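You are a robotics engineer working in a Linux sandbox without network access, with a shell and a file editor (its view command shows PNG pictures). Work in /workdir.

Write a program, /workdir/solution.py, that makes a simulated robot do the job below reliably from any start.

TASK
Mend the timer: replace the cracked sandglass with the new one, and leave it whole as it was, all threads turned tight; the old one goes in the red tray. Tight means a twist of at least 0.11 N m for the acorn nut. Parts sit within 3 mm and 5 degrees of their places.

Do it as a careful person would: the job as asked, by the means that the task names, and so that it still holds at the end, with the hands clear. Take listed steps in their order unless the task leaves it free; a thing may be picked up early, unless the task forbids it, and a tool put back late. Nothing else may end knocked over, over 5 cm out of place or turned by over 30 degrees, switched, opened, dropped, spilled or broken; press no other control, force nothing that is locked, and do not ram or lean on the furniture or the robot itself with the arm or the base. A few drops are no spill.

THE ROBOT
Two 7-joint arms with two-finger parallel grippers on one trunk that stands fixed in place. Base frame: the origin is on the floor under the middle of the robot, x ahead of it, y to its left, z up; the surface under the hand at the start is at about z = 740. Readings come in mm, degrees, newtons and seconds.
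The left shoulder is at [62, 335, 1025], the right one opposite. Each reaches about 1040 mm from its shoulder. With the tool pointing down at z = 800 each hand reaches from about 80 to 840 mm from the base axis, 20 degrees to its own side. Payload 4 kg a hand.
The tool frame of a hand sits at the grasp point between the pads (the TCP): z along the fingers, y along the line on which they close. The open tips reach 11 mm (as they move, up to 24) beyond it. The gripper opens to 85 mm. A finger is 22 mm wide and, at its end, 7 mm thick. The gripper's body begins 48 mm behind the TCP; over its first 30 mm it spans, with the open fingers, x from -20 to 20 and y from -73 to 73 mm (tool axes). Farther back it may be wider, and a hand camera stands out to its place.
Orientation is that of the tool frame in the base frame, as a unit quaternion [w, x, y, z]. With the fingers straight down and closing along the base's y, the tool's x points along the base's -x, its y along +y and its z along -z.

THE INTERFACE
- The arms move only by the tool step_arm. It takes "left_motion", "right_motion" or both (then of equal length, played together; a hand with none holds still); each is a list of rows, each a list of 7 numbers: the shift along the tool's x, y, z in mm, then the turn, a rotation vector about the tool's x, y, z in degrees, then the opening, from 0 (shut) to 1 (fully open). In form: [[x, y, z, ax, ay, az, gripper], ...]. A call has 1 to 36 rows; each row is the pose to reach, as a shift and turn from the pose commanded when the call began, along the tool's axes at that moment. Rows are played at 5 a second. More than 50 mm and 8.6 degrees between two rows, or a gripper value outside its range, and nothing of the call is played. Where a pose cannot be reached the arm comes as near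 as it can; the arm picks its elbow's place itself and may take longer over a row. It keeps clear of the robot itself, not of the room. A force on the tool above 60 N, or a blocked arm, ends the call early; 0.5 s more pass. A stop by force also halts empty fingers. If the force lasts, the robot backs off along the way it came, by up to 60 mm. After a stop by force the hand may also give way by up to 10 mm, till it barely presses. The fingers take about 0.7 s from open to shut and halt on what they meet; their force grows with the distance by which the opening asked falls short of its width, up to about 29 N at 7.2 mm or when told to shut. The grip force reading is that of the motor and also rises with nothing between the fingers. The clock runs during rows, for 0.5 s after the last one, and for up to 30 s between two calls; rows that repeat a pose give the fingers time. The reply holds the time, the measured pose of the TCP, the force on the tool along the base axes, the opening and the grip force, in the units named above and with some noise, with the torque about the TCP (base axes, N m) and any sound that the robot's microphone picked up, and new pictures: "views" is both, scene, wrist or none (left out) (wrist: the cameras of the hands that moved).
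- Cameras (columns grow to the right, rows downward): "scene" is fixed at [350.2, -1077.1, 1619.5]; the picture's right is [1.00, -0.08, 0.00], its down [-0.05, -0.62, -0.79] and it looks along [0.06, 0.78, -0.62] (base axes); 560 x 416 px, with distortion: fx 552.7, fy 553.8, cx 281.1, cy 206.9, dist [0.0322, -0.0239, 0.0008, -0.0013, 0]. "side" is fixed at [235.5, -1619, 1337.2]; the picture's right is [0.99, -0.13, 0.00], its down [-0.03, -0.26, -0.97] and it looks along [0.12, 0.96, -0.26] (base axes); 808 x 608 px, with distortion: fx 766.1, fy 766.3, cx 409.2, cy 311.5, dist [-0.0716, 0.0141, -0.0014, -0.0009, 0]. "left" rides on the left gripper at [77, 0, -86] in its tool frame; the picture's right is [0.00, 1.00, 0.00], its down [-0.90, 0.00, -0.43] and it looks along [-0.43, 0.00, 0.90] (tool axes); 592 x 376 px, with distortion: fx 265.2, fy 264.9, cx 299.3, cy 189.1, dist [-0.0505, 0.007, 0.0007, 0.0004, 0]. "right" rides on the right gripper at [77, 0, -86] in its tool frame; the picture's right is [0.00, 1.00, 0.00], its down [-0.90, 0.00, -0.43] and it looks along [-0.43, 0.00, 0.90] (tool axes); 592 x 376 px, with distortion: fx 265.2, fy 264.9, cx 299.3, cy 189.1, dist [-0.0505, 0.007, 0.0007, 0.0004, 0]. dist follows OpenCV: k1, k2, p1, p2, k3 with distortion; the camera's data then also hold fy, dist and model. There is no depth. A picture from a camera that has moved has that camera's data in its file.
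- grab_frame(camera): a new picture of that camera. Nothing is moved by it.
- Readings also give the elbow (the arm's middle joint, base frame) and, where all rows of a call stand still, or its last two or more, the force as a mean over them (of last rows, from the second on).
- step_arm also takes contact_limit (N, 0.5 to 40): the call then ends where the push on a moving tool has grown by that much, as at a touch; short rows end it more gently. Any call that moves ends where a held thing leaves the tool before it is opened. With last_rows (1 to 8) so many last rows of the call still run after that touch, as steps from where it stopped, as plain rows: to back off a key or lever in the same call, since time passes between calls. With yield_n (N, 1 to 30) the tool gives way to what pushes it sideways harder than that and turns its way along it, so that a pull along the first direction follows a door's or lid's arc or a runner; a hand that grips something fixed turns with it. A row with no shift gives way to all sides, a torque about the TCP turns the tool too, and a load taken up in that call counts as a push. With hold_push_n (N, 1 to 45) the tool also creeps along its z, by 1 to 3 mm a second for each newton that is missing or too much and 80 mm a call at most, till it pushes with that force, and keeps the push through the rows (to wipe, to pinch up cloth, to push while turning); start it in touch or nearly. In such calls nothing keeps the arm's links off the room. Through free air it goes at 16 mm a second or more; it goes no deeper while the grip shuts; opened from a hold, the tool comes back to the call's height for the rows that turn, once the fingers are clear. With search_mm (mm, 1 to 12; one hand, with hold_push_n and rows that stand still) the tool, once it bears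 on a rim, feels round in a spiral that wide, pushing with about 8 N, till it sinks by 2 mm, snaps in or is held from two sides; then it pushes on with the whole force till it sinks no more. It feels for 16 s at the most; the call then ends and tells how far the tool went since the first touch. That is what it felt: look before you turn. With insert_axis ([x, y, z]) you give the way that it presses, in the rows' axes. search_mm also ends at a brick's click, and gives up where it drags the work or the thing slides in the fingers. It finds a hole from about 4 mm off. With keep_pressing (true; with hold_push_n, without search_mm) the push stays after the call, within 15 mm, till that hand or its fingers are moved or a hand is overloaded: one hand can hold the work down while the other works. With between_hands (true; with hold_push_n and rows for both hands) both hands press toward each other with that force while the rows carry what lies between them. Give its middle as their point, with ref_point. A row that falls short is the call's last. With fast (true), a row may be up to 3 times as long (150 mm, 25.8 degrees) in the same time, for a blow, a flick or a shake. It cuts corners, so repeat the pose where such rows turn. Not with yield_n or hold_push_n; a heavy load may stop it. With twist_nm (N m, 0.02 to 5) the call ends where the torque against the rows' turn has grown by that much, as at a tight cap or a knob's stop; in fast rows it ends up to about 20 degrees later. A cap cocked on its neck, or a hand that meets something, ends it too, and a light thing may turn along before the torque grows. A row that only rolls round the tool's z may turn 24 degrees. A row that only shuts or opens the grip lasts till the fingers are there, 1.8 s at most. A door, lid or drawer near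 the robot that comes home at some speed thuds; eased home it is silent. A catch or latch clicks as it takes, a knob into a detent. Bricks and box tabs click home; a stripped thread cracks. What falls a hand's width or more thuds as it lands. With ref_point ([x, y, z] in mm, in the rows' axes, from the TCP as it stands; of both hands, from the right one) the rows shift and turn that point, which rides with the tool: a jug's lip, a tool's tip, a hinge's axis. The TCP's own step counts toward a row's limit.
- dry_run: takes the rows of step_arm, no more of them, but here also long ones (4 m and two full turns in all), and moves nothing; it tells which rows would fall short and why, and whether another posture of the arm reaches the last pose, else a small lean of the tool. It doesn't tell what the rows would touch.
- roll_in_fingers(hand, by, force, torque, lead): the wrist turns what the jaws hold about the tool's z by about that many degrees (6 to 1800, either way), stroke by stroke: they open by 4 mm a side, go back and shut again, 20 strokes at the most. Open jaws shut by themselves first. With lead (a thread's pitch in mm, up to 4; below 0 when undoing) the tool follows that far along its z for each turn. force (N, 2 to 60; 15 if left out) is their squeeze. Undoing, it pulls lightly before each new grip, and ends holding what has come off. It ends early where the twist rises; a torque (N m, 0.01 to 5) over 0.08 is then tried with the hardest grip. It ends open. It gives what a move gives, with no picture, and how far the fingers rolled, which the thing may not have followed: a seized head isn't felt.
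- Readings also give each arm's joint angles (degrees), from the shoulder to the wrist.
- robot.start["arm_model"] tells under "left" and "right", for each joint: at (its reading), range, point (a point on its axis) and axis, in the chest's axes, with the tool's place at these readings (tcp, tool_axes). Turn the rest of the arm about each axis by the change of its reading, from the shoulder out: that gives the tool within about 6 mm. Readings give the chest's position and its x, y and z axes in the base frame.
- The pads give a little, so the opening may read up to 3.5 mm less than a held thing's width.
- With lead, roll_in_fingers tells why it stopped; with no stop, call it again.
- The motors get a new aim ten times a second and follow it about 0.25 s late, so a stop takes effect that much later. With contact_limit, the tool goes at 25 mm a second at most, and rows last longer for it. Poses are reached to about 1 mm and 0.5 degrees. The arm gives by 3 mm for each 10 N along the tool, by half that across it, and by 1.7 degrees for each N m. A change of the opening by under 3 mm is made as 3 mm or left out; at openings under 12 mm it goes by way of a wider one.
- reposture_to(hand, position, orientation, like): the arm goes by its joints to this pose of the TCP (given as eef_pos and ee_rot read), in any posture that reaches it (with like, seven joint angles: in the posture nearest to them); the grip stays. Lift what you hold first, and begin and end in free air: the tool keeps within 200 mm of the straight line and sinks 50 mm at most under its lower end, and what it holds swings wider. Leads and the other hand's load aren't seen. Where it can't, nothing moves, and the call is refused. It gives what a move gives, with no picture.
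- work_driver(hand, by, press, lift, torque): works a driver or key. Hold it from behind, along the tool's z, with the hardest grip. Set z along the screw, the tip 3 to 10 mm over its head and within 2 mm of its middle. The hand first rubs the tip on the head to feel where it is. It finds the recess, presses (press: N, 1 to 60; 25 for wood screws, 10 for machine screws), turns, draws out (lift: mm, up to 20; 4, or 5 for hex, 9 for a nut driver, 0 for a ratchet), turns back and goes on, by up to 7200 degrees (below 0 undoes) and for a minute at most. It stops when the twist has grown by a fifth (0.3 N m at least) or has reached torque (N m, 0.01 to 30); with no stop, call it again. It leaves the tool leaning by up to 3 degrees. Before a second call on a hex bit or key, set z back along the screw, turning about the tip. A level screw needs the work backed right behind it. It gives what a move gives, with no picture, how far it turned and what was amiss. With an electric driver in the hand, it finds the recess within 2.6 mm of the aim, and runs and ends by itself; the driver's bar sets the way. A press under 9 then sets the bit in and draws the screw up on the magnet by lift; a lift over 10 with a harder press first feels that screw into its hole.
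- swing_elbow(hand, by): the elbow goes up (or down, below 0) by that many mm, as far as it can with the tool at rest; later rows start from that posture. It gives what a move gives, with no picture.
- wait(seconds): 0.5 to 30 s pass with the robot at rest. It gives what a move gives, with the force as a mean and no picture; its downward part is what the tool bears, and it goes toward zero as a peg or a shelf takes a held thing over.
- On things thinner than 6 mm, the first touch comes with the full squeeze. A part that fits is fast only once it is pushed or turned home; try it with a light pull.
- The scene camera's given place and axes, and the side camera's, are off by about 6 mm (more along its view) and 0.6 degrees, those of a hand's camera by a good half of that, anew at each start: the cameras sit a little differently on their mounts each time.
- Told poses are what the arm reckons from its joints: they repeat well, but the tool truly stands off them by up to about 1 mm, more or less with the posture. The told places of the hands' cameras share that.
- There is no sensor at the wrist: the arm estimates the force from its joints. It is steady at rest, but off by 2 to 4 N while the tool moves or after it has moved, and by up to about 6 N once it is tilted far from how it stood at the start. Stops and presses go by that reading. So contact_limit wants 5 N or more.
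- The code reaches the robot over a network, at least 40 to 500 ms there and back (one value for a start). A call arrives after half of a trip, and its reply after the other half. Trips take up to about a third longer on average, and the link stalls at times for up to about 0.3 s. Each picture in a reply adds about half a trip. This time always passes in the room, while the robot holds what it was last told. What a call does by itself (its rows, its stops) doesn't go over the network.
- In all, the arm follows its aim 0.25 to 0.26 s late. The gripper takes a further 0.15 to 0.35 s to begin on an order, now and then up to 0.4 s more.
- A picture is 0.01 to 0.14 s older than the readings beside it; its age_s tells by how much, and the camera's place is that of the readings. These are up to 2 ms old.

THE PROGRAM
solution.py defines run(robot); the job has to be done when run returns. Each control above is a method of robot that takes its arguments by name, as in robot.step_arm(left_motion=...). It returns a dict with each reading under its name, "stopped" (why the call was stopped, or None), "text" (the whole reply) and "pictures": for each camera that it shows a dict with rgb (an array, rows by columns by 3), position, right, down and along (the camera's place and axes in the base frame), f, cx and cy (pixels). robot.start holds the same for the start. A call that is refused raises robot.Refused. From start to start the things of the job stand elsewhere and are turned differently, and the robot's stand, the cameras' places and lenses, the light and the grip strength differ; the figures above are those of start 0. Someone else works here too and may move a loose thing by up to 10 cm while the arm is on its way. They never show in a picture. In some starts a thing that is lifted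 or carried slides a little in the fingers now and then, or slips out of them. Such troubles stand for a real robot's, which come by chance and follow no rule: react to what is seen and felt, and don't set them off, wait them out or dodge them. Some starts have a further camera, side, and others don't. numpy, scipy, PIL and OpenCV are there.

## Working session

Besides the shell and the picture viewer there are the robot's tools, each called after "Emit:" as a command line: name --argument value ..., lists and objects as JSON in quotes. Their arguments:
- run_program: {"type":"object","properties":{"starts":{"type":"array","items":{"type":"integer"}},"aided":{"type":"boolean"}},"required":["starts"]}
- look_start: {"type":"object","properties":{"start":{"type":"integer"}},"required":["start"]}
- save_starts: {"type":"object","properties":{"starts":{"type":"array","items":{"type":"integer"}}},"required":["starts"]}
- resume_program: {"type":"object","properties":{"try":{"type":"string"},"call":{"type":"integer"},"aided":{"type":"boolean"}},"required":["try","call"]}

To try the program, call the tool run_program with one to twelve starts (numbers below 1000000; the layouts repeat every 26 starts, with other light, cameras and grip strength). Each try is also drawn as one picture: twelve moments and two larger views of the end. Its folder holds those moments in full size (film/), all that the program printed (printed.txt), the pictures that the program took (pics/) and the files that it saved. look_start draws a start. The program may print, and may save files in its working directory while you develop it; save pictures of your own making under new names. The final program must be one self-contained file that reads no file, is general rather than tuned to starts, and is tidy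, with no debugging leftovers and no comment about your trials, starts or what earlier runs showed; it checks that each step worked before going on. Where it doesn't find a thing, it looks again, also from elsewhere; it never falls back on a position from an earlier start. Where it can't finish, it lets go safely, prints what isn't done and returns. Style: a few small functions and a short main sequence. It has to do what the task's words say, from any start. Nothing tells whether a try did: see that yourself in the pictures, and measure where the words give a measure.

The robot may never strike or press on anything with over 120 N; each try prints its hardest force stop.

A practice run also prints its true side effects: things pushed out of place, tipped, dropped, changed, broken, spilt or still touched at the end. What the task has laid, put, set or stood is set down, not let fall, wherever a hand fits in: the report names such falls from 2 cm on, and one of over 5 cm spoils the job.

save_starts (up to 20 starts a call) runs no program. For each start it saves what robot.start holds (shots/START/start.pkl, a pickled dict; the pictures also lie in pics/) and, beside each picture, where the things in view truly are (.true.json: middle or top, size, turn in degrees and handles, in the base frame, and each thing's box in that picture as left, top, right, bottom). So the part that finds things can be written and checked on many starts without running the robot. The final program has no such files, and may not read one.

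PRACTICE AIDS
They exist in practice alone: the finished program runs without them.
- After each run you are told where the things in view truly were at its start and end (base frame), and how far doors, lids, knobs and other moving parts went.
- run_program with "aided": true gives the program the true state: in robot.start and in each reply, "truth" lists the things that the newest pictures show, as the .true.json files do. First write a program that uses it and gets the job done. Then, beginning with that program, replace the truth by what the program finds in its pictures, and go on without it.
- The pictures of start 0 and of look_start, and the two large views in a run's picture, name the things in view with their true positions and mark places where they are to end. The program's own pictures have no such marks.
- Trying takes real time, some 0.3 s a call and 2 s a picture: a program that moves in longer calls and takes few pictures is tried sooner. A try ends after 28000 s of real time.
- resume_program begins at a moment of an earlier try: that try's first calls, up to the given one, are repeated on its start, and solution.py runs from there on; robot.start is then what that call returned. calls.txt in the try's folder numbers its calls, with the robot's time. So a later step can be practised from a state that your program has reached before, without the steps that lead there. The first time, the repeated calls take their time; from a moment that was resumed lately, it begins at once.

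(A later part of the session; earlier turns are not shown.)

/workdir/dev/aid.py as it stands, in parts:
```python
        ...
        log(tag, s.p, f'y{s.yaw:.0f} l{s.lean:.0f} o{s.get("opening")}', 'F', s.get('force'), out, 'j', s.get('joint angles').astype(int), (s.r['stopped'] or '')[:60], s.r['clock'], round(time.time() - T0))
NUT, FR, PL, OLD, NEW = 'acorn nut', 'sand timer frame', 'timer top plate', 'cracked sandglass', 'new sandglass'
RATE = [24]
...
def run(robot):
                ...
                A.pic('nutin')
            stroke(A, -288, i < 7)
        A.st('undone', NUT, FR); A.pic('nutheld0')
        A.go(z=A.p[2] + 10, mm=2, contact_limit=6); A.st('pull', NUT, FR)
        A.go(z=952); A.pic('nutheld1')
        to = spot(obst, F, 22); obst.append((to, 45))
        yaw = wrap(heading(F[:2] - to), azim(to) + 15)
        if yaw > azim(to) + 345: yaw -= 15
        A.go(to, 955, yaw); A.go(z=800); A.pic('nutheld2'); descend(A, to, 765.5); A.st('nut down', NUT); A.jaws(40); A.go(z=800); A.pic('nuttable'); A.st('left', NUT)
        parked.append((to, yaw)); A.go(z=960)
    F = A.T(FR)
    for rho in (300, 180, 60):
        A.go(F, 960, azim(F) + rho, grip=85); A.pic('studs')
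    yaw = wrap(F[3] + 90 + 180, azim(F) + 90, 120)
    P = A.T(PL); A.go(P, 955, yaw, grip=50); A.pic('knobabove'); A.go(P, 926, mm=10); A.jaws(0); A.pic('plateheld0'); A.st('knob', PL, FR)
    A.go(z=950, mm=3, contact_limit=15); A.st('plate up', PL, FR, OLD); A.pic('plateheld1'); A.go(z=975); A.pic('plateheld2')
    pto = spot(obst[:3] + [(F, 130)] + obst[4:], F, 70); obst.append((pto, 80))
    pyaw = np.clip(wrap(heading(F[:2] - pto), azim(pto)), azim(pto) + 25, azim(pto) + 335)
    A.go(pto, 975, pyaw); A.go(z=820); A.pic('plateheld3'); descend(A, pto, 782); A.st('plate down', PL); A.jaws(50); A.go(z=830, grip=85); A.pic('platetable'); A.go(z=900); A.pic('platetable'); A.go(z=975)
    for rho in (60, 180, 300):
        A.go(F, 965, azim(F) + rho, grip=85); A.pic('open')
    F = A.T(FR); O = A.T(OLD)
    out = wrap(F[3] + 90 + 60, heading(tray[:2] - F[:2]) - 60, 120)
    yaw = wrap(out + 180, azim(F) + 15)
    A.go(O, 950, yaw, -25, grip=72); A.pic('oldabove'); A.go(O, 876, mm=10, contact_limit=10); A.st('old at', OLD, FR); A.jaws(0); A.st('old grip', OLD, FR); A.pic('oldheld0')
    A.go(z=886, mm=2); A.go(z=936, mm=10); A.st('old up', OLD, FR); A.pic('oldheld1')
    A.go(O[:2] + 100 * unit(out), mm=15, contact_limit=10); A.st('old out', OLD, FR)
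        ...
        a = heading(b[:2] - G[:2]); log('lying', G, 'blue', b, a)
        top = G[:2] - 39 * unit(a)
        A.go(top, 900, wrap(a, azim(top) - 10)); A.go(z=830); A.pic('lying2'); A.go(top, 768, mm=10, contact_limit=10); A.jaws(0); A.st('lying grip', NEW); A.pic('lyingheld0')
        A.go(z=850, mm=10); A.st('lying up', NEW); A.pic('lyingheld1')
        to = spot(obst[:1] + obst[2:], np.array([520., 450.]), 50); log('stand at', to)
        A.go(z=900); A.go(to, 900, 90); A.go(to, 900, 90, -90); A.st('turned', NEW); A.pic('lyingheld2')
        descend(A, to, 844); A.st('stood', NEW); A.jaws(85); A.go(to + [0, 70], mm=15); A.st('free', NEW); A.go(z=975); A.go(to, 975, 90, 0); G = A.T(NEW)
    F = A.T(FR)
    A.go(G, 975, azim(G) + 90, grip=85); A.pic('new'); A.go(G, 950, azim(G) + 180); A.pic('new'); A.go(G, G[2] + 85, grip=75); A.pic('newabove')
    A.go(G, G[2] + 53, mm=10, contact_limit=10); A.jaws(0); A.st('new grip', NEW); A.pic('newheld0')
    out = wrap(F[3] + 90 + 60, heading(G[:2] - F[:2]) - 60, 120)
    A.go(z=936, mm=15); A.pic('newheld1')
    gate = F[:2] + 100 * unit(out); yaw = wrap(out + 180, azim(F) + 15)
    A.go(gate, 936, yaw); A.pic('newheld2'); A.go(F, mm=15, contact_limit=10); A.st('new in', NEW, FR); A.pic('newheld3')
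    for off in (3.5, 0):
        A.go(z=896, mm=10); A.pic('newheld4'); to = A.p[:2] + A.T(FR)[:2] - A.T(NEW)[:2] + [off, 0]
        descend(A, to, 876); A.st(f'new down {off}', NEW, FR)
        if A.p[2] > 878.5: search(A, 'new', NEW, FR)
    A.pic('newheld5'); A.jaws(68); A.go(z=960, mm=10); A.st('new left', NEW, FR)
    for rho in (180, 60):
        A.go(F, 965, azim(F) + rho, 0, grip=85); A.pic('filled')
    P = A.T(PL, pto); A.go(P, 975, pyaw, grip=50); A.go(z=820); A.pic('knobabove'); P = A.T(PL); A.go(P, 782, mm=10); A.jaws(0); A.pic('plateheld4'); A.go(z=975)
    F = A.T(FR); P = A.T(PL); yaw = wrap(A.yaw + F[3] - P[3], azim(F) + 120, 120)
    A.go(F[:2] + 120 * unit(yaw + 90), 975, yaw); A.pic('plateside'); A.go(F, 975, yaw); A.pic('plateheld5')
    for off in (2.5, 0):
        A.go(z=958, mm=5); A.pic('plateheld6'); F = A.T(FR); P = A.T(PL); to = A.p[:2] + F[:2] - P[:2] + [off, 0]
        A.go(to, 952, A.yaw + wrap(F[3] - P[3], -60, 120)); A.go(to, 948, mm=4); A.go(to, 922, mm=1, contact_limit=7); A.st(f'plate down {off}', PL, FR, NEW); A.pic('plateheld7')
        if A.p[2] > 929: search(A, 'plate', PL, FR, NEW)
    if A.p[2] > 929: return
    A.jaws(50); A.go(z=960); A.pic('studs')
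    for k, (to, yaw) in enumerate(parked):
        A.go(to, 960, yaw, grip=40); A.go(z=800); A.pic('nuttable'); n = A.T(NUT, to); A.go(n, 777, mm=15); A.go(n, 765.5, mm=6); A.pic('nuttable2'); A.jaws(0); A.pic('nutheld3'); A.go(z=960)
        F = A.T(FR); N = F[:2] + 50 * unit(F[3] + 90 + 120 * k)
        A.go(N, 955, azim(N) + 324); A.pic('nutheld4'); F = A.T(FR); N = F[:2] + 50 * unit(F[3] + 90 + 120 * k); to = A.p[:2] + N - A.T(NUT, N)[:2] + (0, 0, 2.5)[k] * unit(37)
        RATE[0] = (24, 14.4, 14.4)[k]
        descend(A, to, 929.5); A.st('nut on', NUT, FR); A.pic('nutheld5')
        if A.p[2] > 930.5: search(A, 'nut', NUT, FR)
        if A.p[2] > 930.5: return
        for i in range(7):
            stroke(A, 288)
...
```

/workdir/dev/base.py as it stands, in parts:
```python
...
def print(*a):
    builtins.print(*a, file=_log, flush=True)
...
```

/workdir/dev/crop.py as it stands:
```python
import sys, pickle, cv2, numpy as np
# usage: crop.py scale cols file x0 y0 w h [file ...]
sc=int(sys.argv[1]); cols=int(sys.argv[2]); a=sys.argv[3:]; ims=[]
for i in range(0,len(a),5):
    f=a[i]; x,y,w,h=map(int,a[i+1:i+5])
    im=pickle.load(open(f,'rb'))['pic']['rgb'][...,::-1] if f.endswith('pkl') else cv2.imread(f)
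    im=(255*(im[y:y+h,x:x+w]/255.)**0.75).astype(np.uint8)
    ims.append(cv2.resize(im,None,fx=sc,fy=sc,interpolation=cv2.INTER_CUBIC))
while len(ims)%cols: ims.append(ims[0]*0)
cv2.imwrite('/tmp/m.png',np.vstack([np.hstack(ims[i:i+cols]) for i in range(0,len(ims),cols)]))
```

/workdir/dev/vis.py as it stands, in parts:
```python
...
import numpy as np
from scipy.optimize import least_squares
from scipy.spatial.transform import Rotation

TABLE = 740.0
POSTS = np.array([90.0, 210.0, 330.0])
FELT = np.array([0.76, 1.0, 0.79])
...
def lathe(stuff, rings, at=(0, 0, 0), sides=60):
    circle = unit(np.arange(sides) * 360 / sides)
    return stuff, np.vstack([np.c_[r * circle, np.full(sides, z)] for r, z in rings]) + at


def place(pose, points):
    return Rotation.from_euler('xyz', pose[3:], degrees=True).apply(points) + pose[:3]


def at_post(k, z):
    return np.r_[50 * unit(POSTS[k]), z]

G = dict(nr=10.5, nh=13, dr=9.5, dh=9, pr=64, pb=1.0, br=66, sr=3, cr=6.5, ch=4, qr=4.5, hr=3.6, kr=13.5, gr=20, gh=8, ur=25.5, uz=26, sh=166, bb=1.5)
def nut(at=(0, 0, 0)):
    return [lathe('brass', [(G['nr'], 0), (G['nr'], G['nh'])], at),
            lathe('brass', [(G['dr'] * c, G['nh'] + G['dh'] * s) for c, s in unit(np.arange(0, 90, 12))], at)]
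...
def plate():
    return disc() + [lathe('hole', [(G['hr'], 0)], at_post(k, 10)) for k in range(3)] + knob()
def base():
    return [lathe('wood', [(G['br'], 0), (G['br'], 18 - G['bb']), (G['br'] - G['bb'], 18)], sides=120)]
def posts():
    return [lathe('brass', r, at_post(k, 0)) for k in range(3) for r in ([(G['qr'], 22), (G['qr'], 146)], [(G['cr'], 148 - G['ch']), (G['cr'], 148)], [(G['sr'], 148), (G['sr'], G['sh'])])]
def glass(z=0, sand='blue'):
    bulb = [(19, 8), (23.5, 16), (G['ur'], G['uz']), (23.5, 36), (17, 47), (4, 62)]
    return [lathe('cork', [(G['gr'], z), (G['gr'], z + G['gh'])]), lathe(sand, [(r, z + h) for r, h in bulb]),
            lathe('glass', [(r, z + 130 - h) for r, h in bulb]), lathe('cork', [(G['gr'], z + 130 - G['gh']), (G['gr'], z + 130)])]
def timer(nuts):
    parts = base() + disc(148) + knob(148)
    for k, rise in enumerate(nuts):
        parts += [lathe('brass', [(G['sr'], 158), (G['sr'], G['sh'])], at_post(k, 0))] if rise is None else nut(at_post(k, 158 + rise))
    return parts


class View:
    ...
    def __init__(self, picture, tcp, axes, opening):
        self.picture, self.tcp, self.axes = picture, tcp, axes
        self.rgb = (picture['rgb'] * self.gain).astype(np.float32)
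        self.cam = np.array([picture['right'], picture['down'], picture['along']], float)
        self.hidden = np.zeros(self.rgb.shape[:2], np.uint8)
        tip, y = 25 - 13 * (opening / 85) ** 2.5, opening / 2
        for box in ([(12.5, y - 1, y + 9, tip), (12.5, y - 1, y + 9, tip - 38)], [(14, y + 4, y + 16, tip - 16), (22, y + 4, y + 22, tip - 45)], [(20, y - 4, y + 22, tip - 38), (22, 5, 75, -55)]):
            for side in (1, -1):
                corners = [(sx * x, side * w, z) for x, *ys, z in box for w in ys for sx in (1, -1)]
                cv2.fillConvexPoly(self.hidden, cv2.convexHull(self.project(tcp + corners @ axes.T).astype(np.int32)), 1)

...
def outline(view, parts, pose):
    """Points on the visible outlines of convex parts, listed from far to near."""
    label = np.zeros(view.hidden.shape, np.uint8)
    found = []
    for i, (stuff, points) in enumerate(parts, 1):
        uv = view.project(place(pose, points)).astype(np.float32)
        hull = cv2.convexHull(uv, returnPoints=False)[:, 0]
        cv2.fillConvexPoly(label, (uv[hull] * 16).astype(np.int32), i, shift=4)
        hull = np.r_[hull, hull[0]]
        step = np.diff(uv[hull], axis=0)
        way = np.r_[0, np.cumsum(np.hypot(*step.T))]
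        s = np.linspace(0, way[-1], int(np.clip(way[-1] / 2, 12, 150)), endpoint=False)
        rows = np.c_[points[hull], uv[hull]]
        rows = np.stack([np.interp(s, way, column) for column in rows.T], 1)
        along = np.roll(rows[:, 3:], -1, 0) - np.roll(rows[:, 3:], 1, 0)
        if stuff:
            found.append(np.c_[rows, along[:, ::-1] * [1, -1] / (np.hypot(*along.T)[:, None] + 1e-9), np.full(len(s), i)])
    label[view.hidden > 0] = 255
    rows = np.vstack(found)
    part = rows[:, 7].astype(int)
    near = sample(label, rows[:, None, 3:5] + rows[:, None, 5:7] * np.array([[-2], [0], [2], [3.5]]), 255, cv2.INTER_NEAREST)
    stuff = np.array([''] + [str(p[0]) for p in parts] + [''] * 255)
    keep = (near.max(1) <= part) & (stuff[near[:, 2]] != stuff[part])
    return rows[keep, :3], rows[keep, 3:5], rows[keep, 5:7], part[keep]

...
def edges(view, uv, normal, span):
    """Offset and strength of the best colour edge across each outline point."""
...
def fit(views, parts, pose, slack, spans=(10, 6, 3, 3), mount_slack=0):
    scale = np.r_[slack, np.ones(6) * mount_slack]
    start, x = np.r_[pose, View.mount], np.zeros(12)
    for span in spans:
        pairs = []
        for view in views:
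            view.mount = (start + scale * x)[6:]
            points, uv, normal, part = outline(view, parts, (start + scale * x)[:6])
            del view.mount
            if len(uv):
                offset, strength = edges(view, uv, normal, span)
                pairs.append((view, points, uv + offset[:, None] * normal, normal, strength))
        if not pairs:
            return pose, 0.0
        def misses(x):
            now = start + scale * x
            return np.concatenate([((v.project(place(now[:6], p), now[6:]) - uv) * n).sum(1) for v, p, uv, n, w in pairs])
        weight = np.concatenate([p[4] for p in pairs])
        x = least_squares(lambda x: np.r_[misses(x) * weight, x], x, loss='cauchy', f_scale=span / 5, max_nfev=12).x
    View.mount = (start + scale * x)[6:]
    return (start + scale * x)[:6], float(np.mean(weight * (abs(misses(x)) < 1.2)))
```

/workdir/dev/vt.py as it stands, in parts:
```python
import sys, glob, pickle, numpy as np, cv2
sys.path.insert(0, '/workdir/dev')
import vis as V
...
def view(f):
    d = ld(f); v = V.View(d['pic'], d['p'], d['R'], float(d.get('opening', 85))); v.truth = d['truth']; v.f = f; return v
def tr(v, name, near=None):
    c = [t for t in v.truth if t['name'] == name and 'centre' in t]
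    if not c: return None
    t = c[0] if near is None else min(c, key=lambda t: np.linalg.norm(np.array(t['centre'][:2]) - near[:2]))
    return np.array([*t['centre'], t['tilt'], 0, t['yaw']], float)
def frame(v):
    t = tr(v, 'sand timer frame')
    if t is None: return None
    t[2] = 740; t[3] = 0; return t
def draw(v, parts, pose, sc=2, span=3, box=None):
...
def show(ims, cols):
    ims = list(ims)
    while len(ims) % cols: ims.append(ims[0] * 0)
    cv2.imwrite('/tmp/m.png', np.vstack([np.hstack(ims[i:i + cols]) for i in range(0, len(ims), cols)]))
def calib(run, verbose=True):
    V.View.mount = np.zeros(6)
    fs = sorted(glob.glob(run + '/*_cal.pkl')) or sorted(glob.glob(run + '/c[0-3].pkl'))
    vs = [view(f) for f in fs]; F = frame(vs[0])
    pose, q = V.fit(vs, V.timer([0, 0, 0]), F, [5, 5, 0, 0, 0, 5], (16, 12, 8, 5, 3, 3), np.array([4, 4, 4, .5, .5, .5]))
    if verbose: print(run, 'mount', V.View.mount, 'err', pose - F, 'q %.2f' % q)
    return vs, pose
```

View /tmp/m.png

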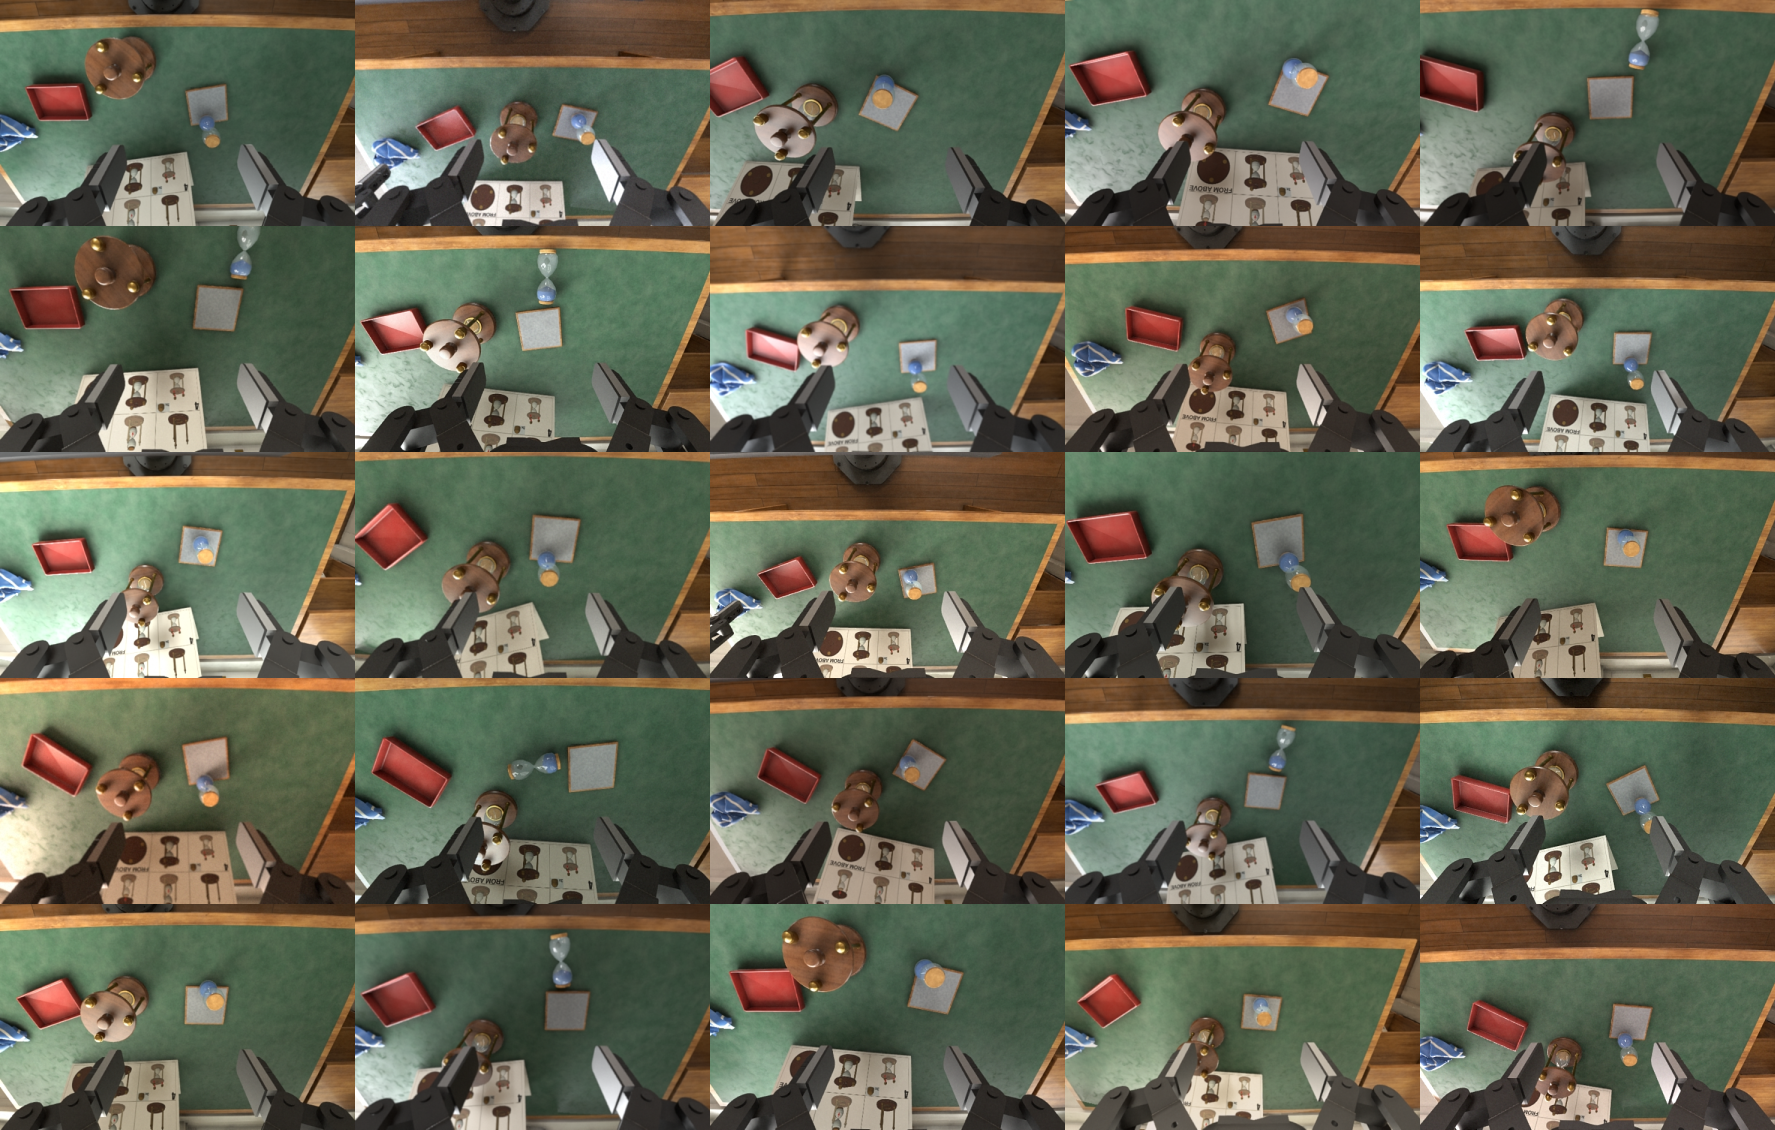

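```bash
cd /workdir; python3 - <<'E'
s=open('dev/vis.py').read()
old=s[s.index("        x = least_squares("):s.index("    View.mount = (start")]
new='''        slope = np.stack([misses(x + 0.01 * e) - misses(x) for e in np.eye(12)], 1) / 0.01
        for _ in range(4):
            miss = misses(x)
            w = weight / (1 + (5 * miss / span) ** 2)
            x = x - np.linalg.solve(slope.T @ (w[:, None] * slope) + STIFF * np.eye(12), slope.T @ (w * miss) + STIFF * x)
'''
s=s.replace(old,new).replace("from scipy.optimize import least_squares\n","").replace("TABLE = 740.0","TABLE = 740.0\nSTIFF = 2.0")
open('dev/vis.py','w').write(s)
s=open('dev/vt.py').read()
s=s.replace("    vs = [view(f) for f in fs]; F","    if not fs: return None, None\n    vs = [view(f) for f in fs]; F")
open('dev/vt.py','w').write(s)
E
python3 - <<'E'
import sys; sys.path.insert(0,'dev')
from vt import *
import time
for run in sorted(glob.glob('runs/00[6789]_start*')):
    t=time.time(); vs,pose=calib(run)
print(time.time()-t)
vs,pose=calib('runs/009_start4')
show([draw(v,V.timer([0,0,0]),pose,3,box=(150,50,300,260)) for v in vs],2)
E
```

```text
runs/006_start1 mount [-2.24 -0.21 -2.71 -0.35 -0.08 -0.02] err [ 0.12 -0.29  0.    0.    0.    0.08] q 0.86
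runs/006_start15 mount [-0.77 -2.39  0.37  0.01 -0.14 -0.03] err [-0.53  0.85  0.    0.    0.    0.3 ] q 0.78
runs/006_start2 mount [-0.44 -5.05  0.1  -0.09 -0.1  -0.03] err [-0.19  0.13  0.    0.    0.    0.32] q 0.85
runs/006_start6 mount [-3.65  2.46 -5.23  0.18  0.05  0.1 ] err [ 0.33 -0.67  0.    0.    0.   -0.22] q 0.88
runs/007_start0 mount [-2.12 -3.83  0.59 -0.49  0.11  0.22] err [-0.85 -0.12  0.    0.    0.   -0.49] q 0.84
runs/007_start12 mount [ 0.78  0.38 -4.63  0.05  0.08  0.04] err [-0.25 -0.15  0.    0.    0.   -0.19] q 0.88
runs/007_start14 mount [ 2.21 -3.89  3.45  0.19 -0.26 -0.17] err [ 0.61 -0.56  0.    0.    0.    0.34] q 0.85
runs/007_start20 mount [-0.39 -3.87  2.03 -0.41 -0.05 -0.03] err [-0.09 -0.19  0.    0.    0.   -0.05] q 0.83
runs/007_start3 mount [-0.27 -0.84 -2.08 -0.12 -0.02 -0.02] err [1.18 0.57 0.   0.   0.   0.69] q 0.84
runs/007_start9 mount [ 0.24 -4.12 -4.85 -0.19  0.52  0.23] err [-1.28  0.34  0.    0.    0.    0.26] q 0.85
runs/008_start0 mount [-2.12 -3.48  0.62 -0.41  0.11  0.1 ] err [-0.81 -0.22  0.    0.    0.   -0.33] q 0.83
runs/008_start13 mount [ 2.99  4.02  1.74 -0.05 -0.   -0.19] err [-0.09  0.3   0.    0.    0.   -0.17] q 0.82
runs/008_start3 mount [ 0.1  -0.99 -2.12 -0.18 -0.13 -0.04] err [1.3  0.45 0.   0.   0.   0.69] q 0.83
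runs/008_start4 mount [-2.05 -2.17 -0.39 -0.14  0.2   0.14] err [ 0.26 -0.86  0.    0.    0.   -0.76] q 0.81
runs/008_start9 mount [ 0.2  -3.91 -4.81 -0.19  0.49  0.14] err [-1.13  0.4   0.    0.    0.    0.3 ] q 0.84
runs/009_start16 mount [-3.13  0.9  -0.43 -0.03 -0.07  0.1 ] err [0.02 0.25 0.   0.   0.   0.39] q 0.86
runs/009_start18 mount [ 0.95 -0.91  2.81  0.06  0.   -0.09] err [ 0.53 -0.06  0.    0.    0.   -0.45] q 0.79
runs/009_start21 mount [-0.63 -0.1   2.84 -0.08  0.06  0.04] err [-0.51 -0.67  0.    0.    0.   -0.06] q 0.81
runs/009_start24 mount [ 1.15  0.31 -3.84 -0.14  0.03  0.01] err [-0.36  0.34  0.    0.    0.    0.23] q 0.87
runs/009_start3 mount [ 0.18 -1.09 -2.07 -0.16 -0.15 -0.04] err [1.1  0.57 0.   0.   0.   0.64] q 0.83
runs/009_start4 mount [-2.08 -2.06 -0.28 -0.13  0.22  0.14] err [ 0.3  -0.91  0.    0.    0.   -0.74] q 0.81
runs/009_start9 mount [ 0.34 -3.82 -4.89 -0.19  0.51  0.2 ] err [-1.15  0.35  0.    0.    0.    0.29] q 0.84
0.20678448677062988
runs/009_start4 mount [-2.08 -2.06 -0.28 -0.13  0.22  0.14] err [ 0.3  -0.91  0.    0.    0.   -0.74] q 0.81
```

View /tmp/m.png

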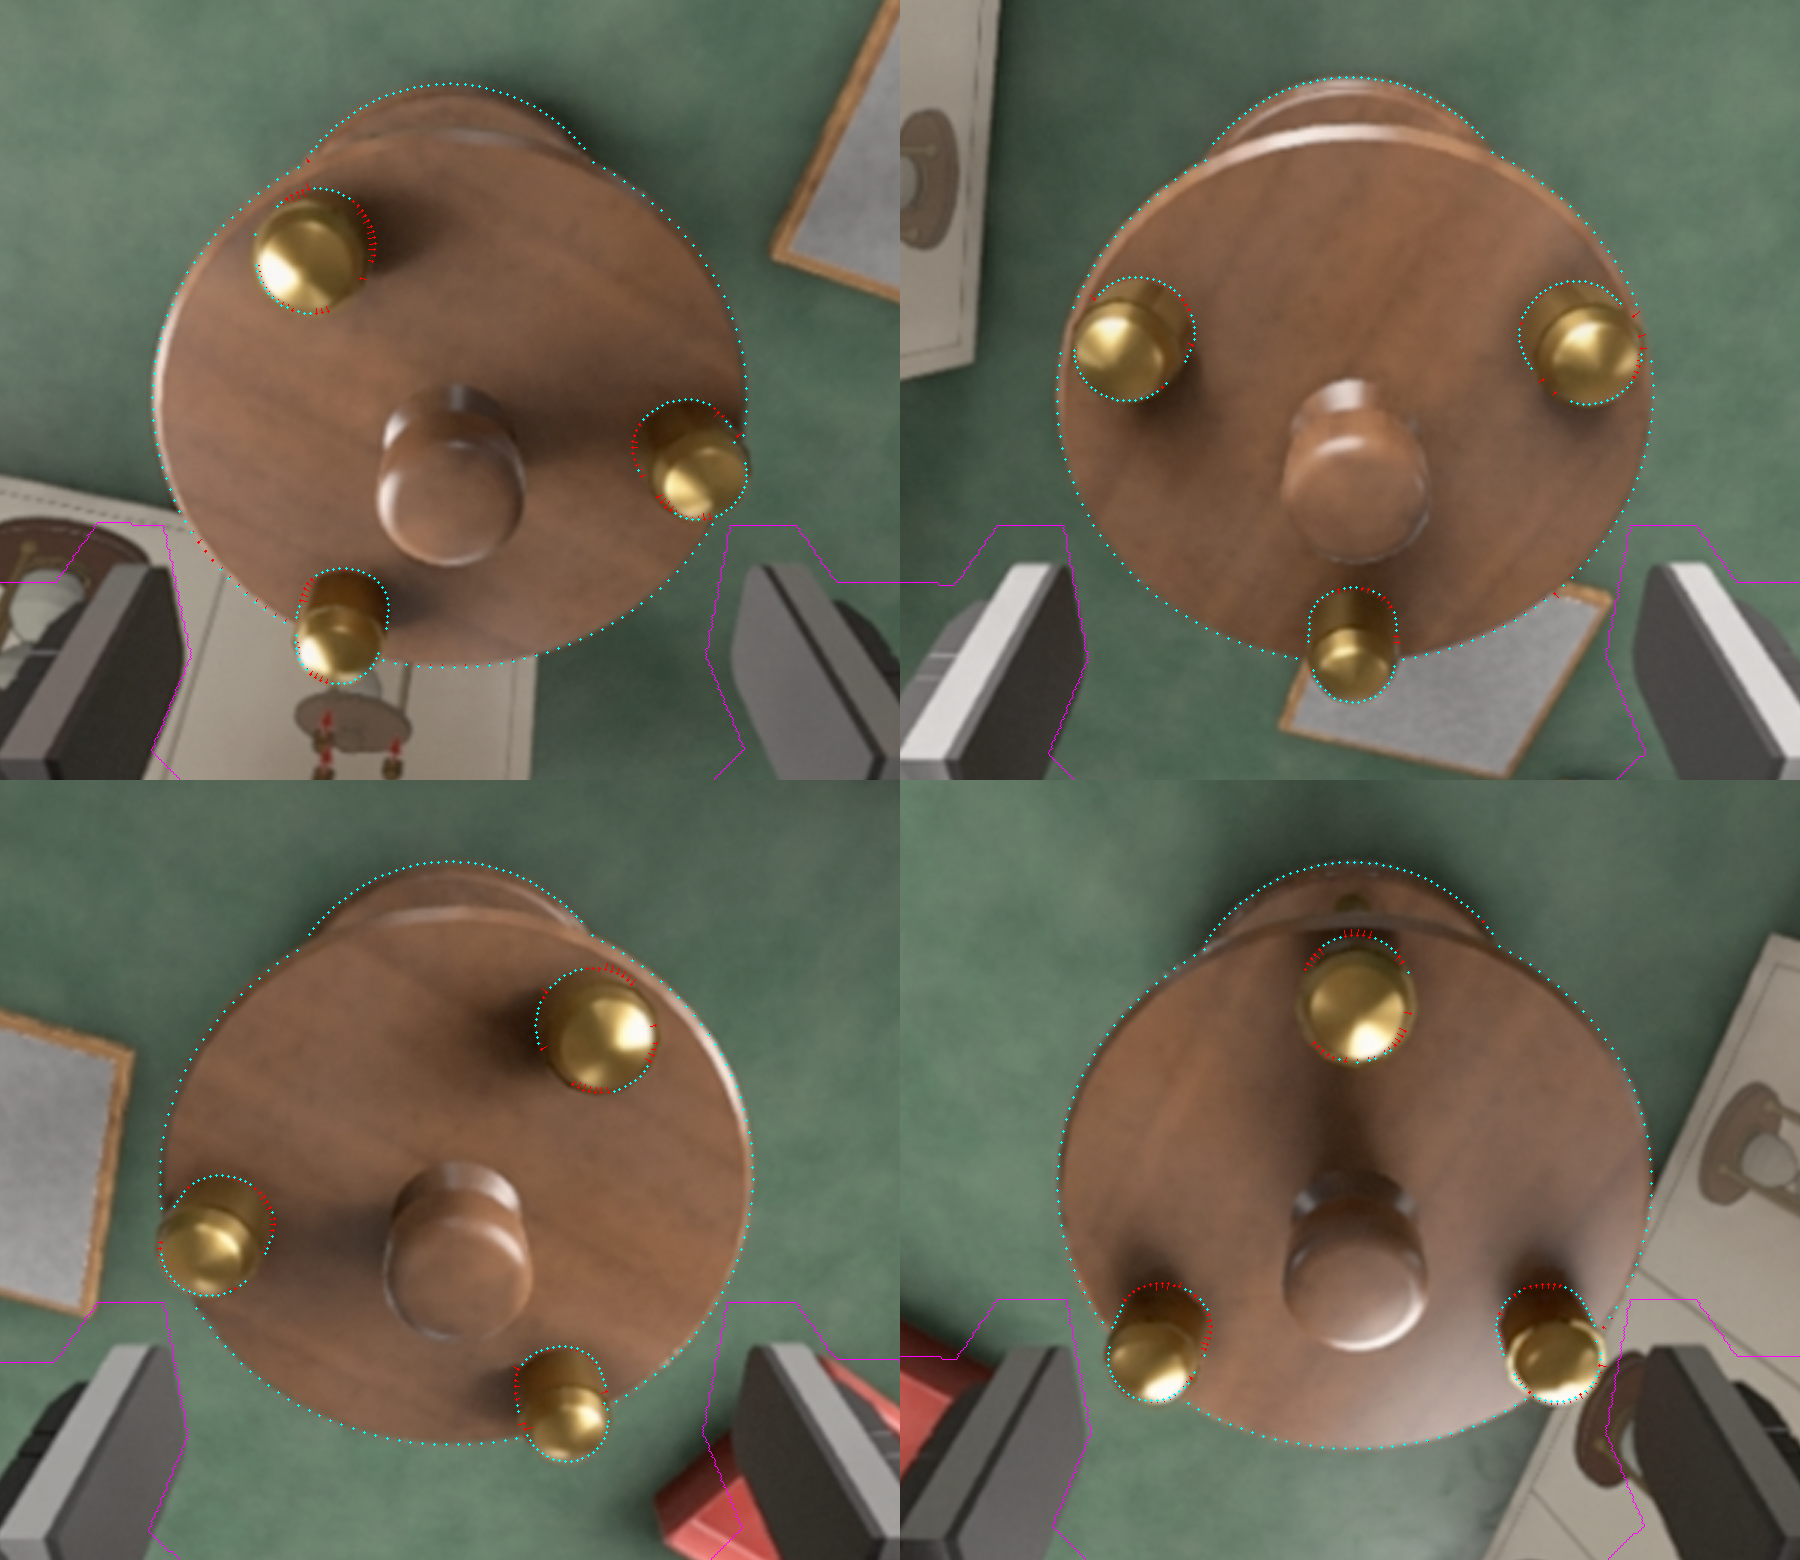

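```bash
cd /workdir; python3 - <<'E'
s=open('dev/vis.py').read()
s=s.replace("    found = []\n","    found, parts = [], sorted(parts, key=lambda part: place(pose, part[1])[:, 2].max())\n")
s=s.replace("at_post(k, 10))","at_post(k, 10.1))")
s=s.replace("([(G['qr'], 22), (G['qr'], 146)], ","([(G['qr'], 24), (G['qr'], 70)], [(G['qr'], 70), (G['qr'], 110)], [(G['qr'], 110), (G['qr'], 144)], ")
s=s.replace("tip, y = 25 - 13 * (opening / 85) ** 2.5, opening / 2","tip, y = 24 - 13 * (opening / 85) ** 2.5, opening / 2")
s=s.replace("([(12.5, y - 1, y + 9, tip), (12.5, y - 1, y + 9, tip - 38)], [(14, y + 4, y + 16, tip - 16), (22, y + 4, y + 22, tip - 45)], [(20, y - 4, y + 22, tip - 38), (22, 5, 75, -55)])",
 "([(11, y, y + 8, tip), (11, y, y + 8, tip - 38)], [(8, y, y + 14, tip - 17), (16, y - 2, y + 18, tip - 45), (18, y - 4, y + 35, -50)])")
open('dev/vis.py','w').write(s)
E
cat > dev/shape.py <<'E'
import sys; sys.path.insert(0,'/workdir/dev')
from vt import *
def model(tag):
    if tag=='cal': return V.timer([0,0,0])
    if tag=='studs': return V.timer([None]*3)
    if tag=='open': return V.base()+V.posts()+V.glass(18,'glass')
    if tag=='filled': return V.base()+V.posts()+V.glass(18)
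    if tag=='empty': return V.base()+V.posts()
    if tag in('platetable',) or tag.startswith('plateheld'): return V.plate()
    if tag.startswith('nuttable') or tag in('nutheld2','nutheld3'): return V.nut()
    if tag in('new','newabove','newheld0','newheld1','newheld2'): return V.glass()
def init(v,tag):
    if tag in('cal','studs','open','filled','empty'): return frame(v),[3,3,1,0,0,3]
    if tag.startswith('plate'):
        t=tr(v,'timer top plate'); t[2]-=16.5; t[3]=0; return t,[3,3,2,1,1,3]
    if tag.startswith('nut'):
        t=tr(v,'acorn nut',v.tcp); t[2]-=11; t[3]=0
        if tag.startswith('nuttable'): t[2]=740; return t,[3,3,0,0,0,0]
        return t,[3,3,1,0,0,0]
    t=tr(v,'new sandglass'); t[2]-=65; t[3]=0; return t,[3,3,1,1,1,0]
def dataset(runs,tags):
    D=[]
    for run in runs:
        calib(run,False); m=V.View.mount.copy()
        for f in sorted(glob.glob(run+'/[0-9]*.pkl')):
            tag=f.split('_')[-1][:-4]
            if tag in tags:
                V.View.mount=m; v=view(f)
                try: p,sl=init(v,tag)
                except TypeError: continue
                if p is not None: D.append(dict(v=v,tag=tag,m=m,p0=p,sl=sl,p=p))
    return D
def refit(D):
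    for d in D:
        V.View.mount=d['m']; d['p'],d['q']=V.fit([d['v']],model(d['tag']),d['p0'],d['sl'])
def score(D):
    t=[]
    for d in D:
        V.View.mount=d['m']; P,uv,n,part=V.outline(d['v'],model(d['tag']),d['p'])
        if len(uv): off,w=V.edges(d['v'],uv,n,3); t.append(np.mean(w*np.exp(-.5*(off/.6)**2)))
    return np.mean(t)
if __name__=='__main__':
    runs=['runs/008_start0','runs/009_start4','runs/009_start16','runs/009_start24','runs/008_start13','runs/008_start9']
    groups={('cal',):['pr','pb','br'],('cal','nuttable','nuttable2','nutheld2'):['nr','nh','dr','dh'],('empty','studs'):['sr','sh','cr','ch','qr','bb'],('platetable','plateheld2','plateheld5'):['hr'],('new','newabove','filled'):['gr','gh','ur','uz']}
    for tags,keys in groups.items():
        D=dataset(runs,tags); print(tags,len(D))
        for rnd in range(3):
            refit(D)
            for k in keys:
                g=V.G[k]; best=[]
                st=(0.5,0.25,0.15)[rnd]*(2 if k in('uz','ch') else 1)
                for dv in (-2,-1,0,1,2): V.G[k]=g+dv*st; best.append((score(D),V.G[k]))
                V.G[k]=max(best)[1]
            print({k:round(V.G[k],2) for k in keys},round(max(best)[0],3),flush=True)
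E
time python3 dev/shape.py
```

```text
('cal',) 24
{'pr': 64.0, 'pb': 1.0, 'br': 66.0} 0.691
{'pr': 64.0, 'pb': 1.25, 'br': 66.0} 0.701
{'pr': 64.0, 'pb': 1.4, 'br': 66.0} 0.713
('cal', 'nuttable', 'nuttable2', 'nutheld2') 70
{'nr': 10.5, 'nh': 13.0, 'dr': 9.5, 'dh': 8.5} 0.765
{'nr': 10.5, 'nh': 13.0, 'dr': 9.25, 'dh': 9.0} 0.81
{'nr': 10.5, 'nh': 13.0, 'dr': 9.25, 'dh': 8.85} 0.812
('empty', 'studs') 24
{'sr': 3.0, 'sh': 165.5, 'cr': 7.0, 'ch': 2.0, 'qr': 4.5, 'bb': 2.5} 0.729
{'sr': 3.0, 'sh': 165.0, 'cr': 7.0, 'ch': 2.0, 'qr': 4.25, 'bb': 3.0} 0.741
{'sr': 3.0, 'sh': 165.0, 'cr': 7.0, 'ch': 1.7, 'qr': 4.25, 'bb': 3.3} 0.746
('platetable', 'plateheld2', 'plateheld5') 16
{'hr': 3.6} 0.866
{'hr': 3.35} 0.87
{'hr': 3.35} 0.869
('new', 'newabove', 'filled') 20
{'gr': 20.0, 'gh': 7.0, 'ur': 25.5, 'uz': 28.0} 0.631
{'gr': 20.0, 'gh': 6.5, 'ur': 25.75, 'uz': 28.5} 0.658
{'gr': 20.0, 'gh': 6.35, 'ur': 25.75, 'uz': 27.9} 0.664
real	0m42.846s
user	0m41.587s
sys	0m0.561s
```

```bash
cd /workdir; sed -i "s/^G = dict.*/G = dict(nr=10.5, nh=13, dr=9.25, dh=9, pr=64, pb=1.5, br=66, sr=3, cr=7, ch=3, qr=4.4, hr=3.4, kr=13.5, gr=20, gh=7, ur=25.75, uz=28, sh=165, bb=3)/" dev/vis.py; python3 - <<'E'
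import sys; sys.path.insert(0,'dev')
from shape import *
D=dataset(['runs/009_start4'],('studs','empty','filled','newabove','newheld2','nuttable2','nutheld2','plateheld5')); refit(D)
seen=set(); ims=[]
for d in D:
    print(d['v'].f[-20:],d['p']-d['p0'],round(d['q'],2))
    if d['tag'] in seen: continue
    seen.add(d['tag']); V.View.mount=d['m']; ims.append(draw(d['v'],model(d['tag']),d['p'],2,box=(190,70,230,270)))
show(ims,4)
E
```

```text
rt4/013_nutheld2.pkl [ 0.8  -0.23 -0.26  0.    0.    0.  ] 1.0
rt4/021_nutheld2.pkl [-0.21  0.66 -0.36  0.    0.    0.  ] 1.0
rt4/029_nutheld2.pkl [-0.27 -1.46 -0.27  0.    0.    0.  ] 0.93
start4/031_studs.pkl [-0.16 -0.18  0.11  0.    0.    0.06] 0.96
start4/032_studs.pkl [-0.24 -0.54 -0.19  0.    0.    0.02] 0.85
start4/033_studs.pkl [-0.36 -0.38 -0.51  0.    0.   -0.05] 0.97
start4/049_empty.pkl [-0.59 -0.39 -2.77  0.    0.   -0.24] 0.77
start4/050_empty.pkl [-0.11 -0.46 -1.38  0.    0.   -0.3 ] 0.72
rt4/058_newabove.pkl [ 0.77  0.1  -0.62 -0.07 -0.6   0.  ] 0.79
rt4/061_newheld2.pkl [ 0.7  -0.75 -0.24 -0.81 -0.07  0.  ] 0.81
tart4/066_filled.pkl [-0.52 -0.69 -1.28  0.    0.   -0.36] 0.76
tart4/067_filled.pkl [ 0.04 -0.41 -0.36  0.    0.   -0.09] 0.77
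4/071_plateheld5.pkl [-0.04 -0.57 -0.25 -0.08  0.12  0.03] 1.0
start4/076_studs.pkl [ 0.03 -0.5  -0.13  0.    0.    0.35] 0.98
t4/078_nuttable2.pkl [ 0.78 -0.45  0.    0.    0.    0.  ] 0.84
t4/087_nuttable2.pkl [0.11 0.   0.   0.   0.   0.  ] 0.97
t4/096_nuttable2.pkl [-0.77 -0.92  0.    0.    0.    0.  ] 0.85
```

View /tmp/m.png

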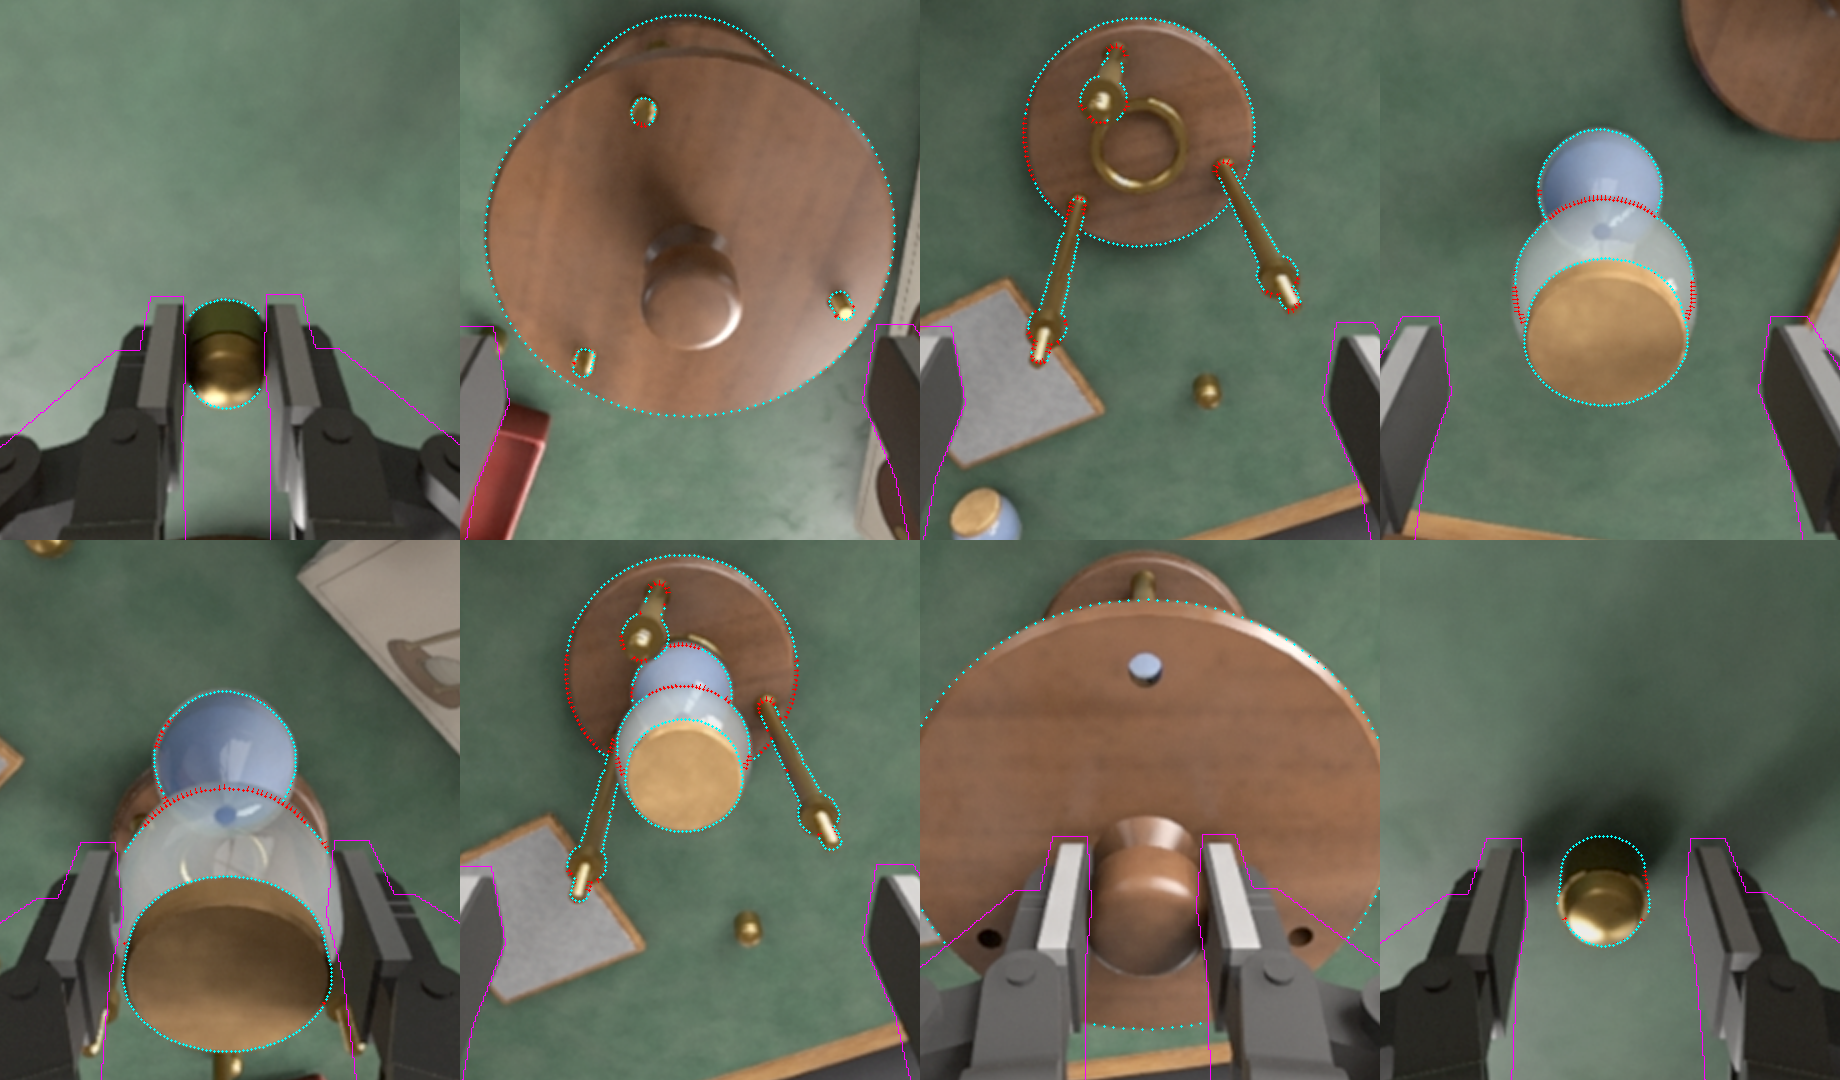

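```bash
cd /workdir; python3 - <<'E'
s=open('dev/vis.py').read()
s=s.replace("[(G['br'], 0), (G['br'], 18 - G['bb']), (G['br'] - G['bb'], 18)]","[(G['br'] - 1, 0), (G['br'], G['b0']), (G['br'], G['bh']), (G['br'] - G['bb'], 18)]")
s=s.replace("bulb = [(19, 8), (23.5, 16), (G['ur'], G['uz']), (23.5, 36), (17, 47), (4, 62)]","bulb = [(G['u%d' % h], h) for h in (7, 14, 22, 30, 38, 46, 54)] + [(3, 65)]")
s=s.replace("lathe(sand, [(r, z + h) for r, h in bulb])","lathe(sand, [(r - G['ds'], z + h) for r, h in bulb])")
s=s.replace("sh=165, bb=3)","sh=166, bb=4, bh=12, b0=1, u7=20, u14=24, u22=26, u30=25.5, u38=22.5, u46=17, u54=10, ds=0.5, ct=148)")
s=s.replace("[(G['cr'], 148 - G['ch']), (G['cr'], 148)]","[(G['cr'], G['ct'] - G['ch']), (G['cr'], G['ct'])]")
s=s.replace("[(8, y, y + 14, tip - 17), (16, y - 2, y + 18, tip - 45), (18, y - 4, y + 35, -50)])","[(7, y, y + 13, tip - 17), (14, y, y + 16, tip - 42)], [(14, y - 2, y + 16, tip - 42), (18, y / 2, 55, tip - 75)])")
open('dev/vis.py','w').write(s)
s=open('dev/shape.py').read()
s=s.replace("return frame(v),[3,3,1,0,0,3]","return frame(v),[3,3,.1,0,0,3]")
s=s[:s.index("    groups=")]+"    groups={('empty','studs','filled','open'):['br','bh','bb','b0','sh','ct','cr','ch','qr'],('new','newabove','filled','open','newheld1'):['gr','gh','ds','u7','u14','u22','u30','u38','u46','u54']}\n"+s[s.index("    for tags,keys"):].replace("in('uz','ch')","in('bh','ch','bb','b0')").replace("range(3)","range(5)").replace("(0.5,0.25,0.15)","(0.5,0.5,0.25,0.25,0.15)")
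open('dev/shape.py','w').write(s)
E
time python3 dev/shape.py;  python3 dev/crop.py 5 3 runs/009_start4/070_plateside.pkl 70 60 120 100 runs/009_start4/052_lying2.pkl 230 130 120 100 runs/009_start4/014_nuttable.pkl 230 276 120 100
```

```text
('empty', 'studs', 'filled', 'open') 44
{'br': 65.5, 'bh': 11.0, 'bb': 3.0, 'b0': -1.0, 'sh': 165.0, 'ct': 149.0, 'cr': 7.0, 'ch': 5.0, 'qr': 4.4} 0.761
{'br': 65.5, 'bh': 10.0, 'bb': 3.0, 'b0': -3.0, 'sh': 165.0, 'ct': 149.5, 'cr': 7.0, 'ch': 5.0, 'qr': 4.4} 0.772
{'br': 65.75, 'bh': 9.0, 'bb': 3.0, 'b0': -2.0, 'sh': 164.75, 'ct': 149.25, 'cr': 7.0, 'ch': 5.0, 'qr': 4.15} 0.779
{'br': 65.75, 'bh': 8.0, 'bb': 3.0, 'b0': -2.0, 'sh': 164.75, 'ct': 149.25, 'cr': 7.0, 'ch': 5.0, 'qr': 4.15} 0.783
{'br': 65.75, 'bh': 7.7, 'bb': 3.0, 'b0': -2.6, 'sh': 164.6, 'ct': 149.25, 'cr': 7.0, 'ch': 5.3, 'qr': 4.3} 0.786
('new', 'newabove', 'filled', 'open', 'newheld1') 36
{'gr': 20.0, 'gh': 7.0, 'ds': 0.5, 'u7': 19.5, 'u14': 24.0, 'u22': 26.0, 'u30': 25.5, 'u38': 22.5, 'u46': 17.5, 'u54': 11.0} 0.733
{'gr': 20.0, 'gh': 7.0, 'ds': 0.5, 'u7': 20.0, 'u14': 24.0, 'u22': 26.0, 'u30': 25.5, 'u38': 22.5, 'u46': 17.5, 'u54': 12.0} 0.733
{'gr': 20.0, 'gh': 6.75, 'ds': 0.75, 'u7': 19.5, 'u14': 24.5, 'u22': 25.75, 'u30': 25.75, 'u38': 22.5, 'u46': 17.75, 'u54': 12.5} 0.742
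{'gr': 20.0, 'gh': 6.75, 'ds': 0.75, 'u7': 19.75, 'u14': 24.5, 'u22': 25.75, 'u30': 25.75, 'u38': 22.5, 'u46': 18.25, 'u54': 13.0} 0.748
{'gr': 20.0, 'gh': 6.6, 'ds': 0.75, 'u7': 19.9, 'u14': 24.65, 'u22': 25.6, 'u30': 25.6, 'u38': 22.35, 'u46': 18.25, 'u54': 13.3} 0.75
real	1m49.183s
user	1m47.222s
sys	0m0.235s
```

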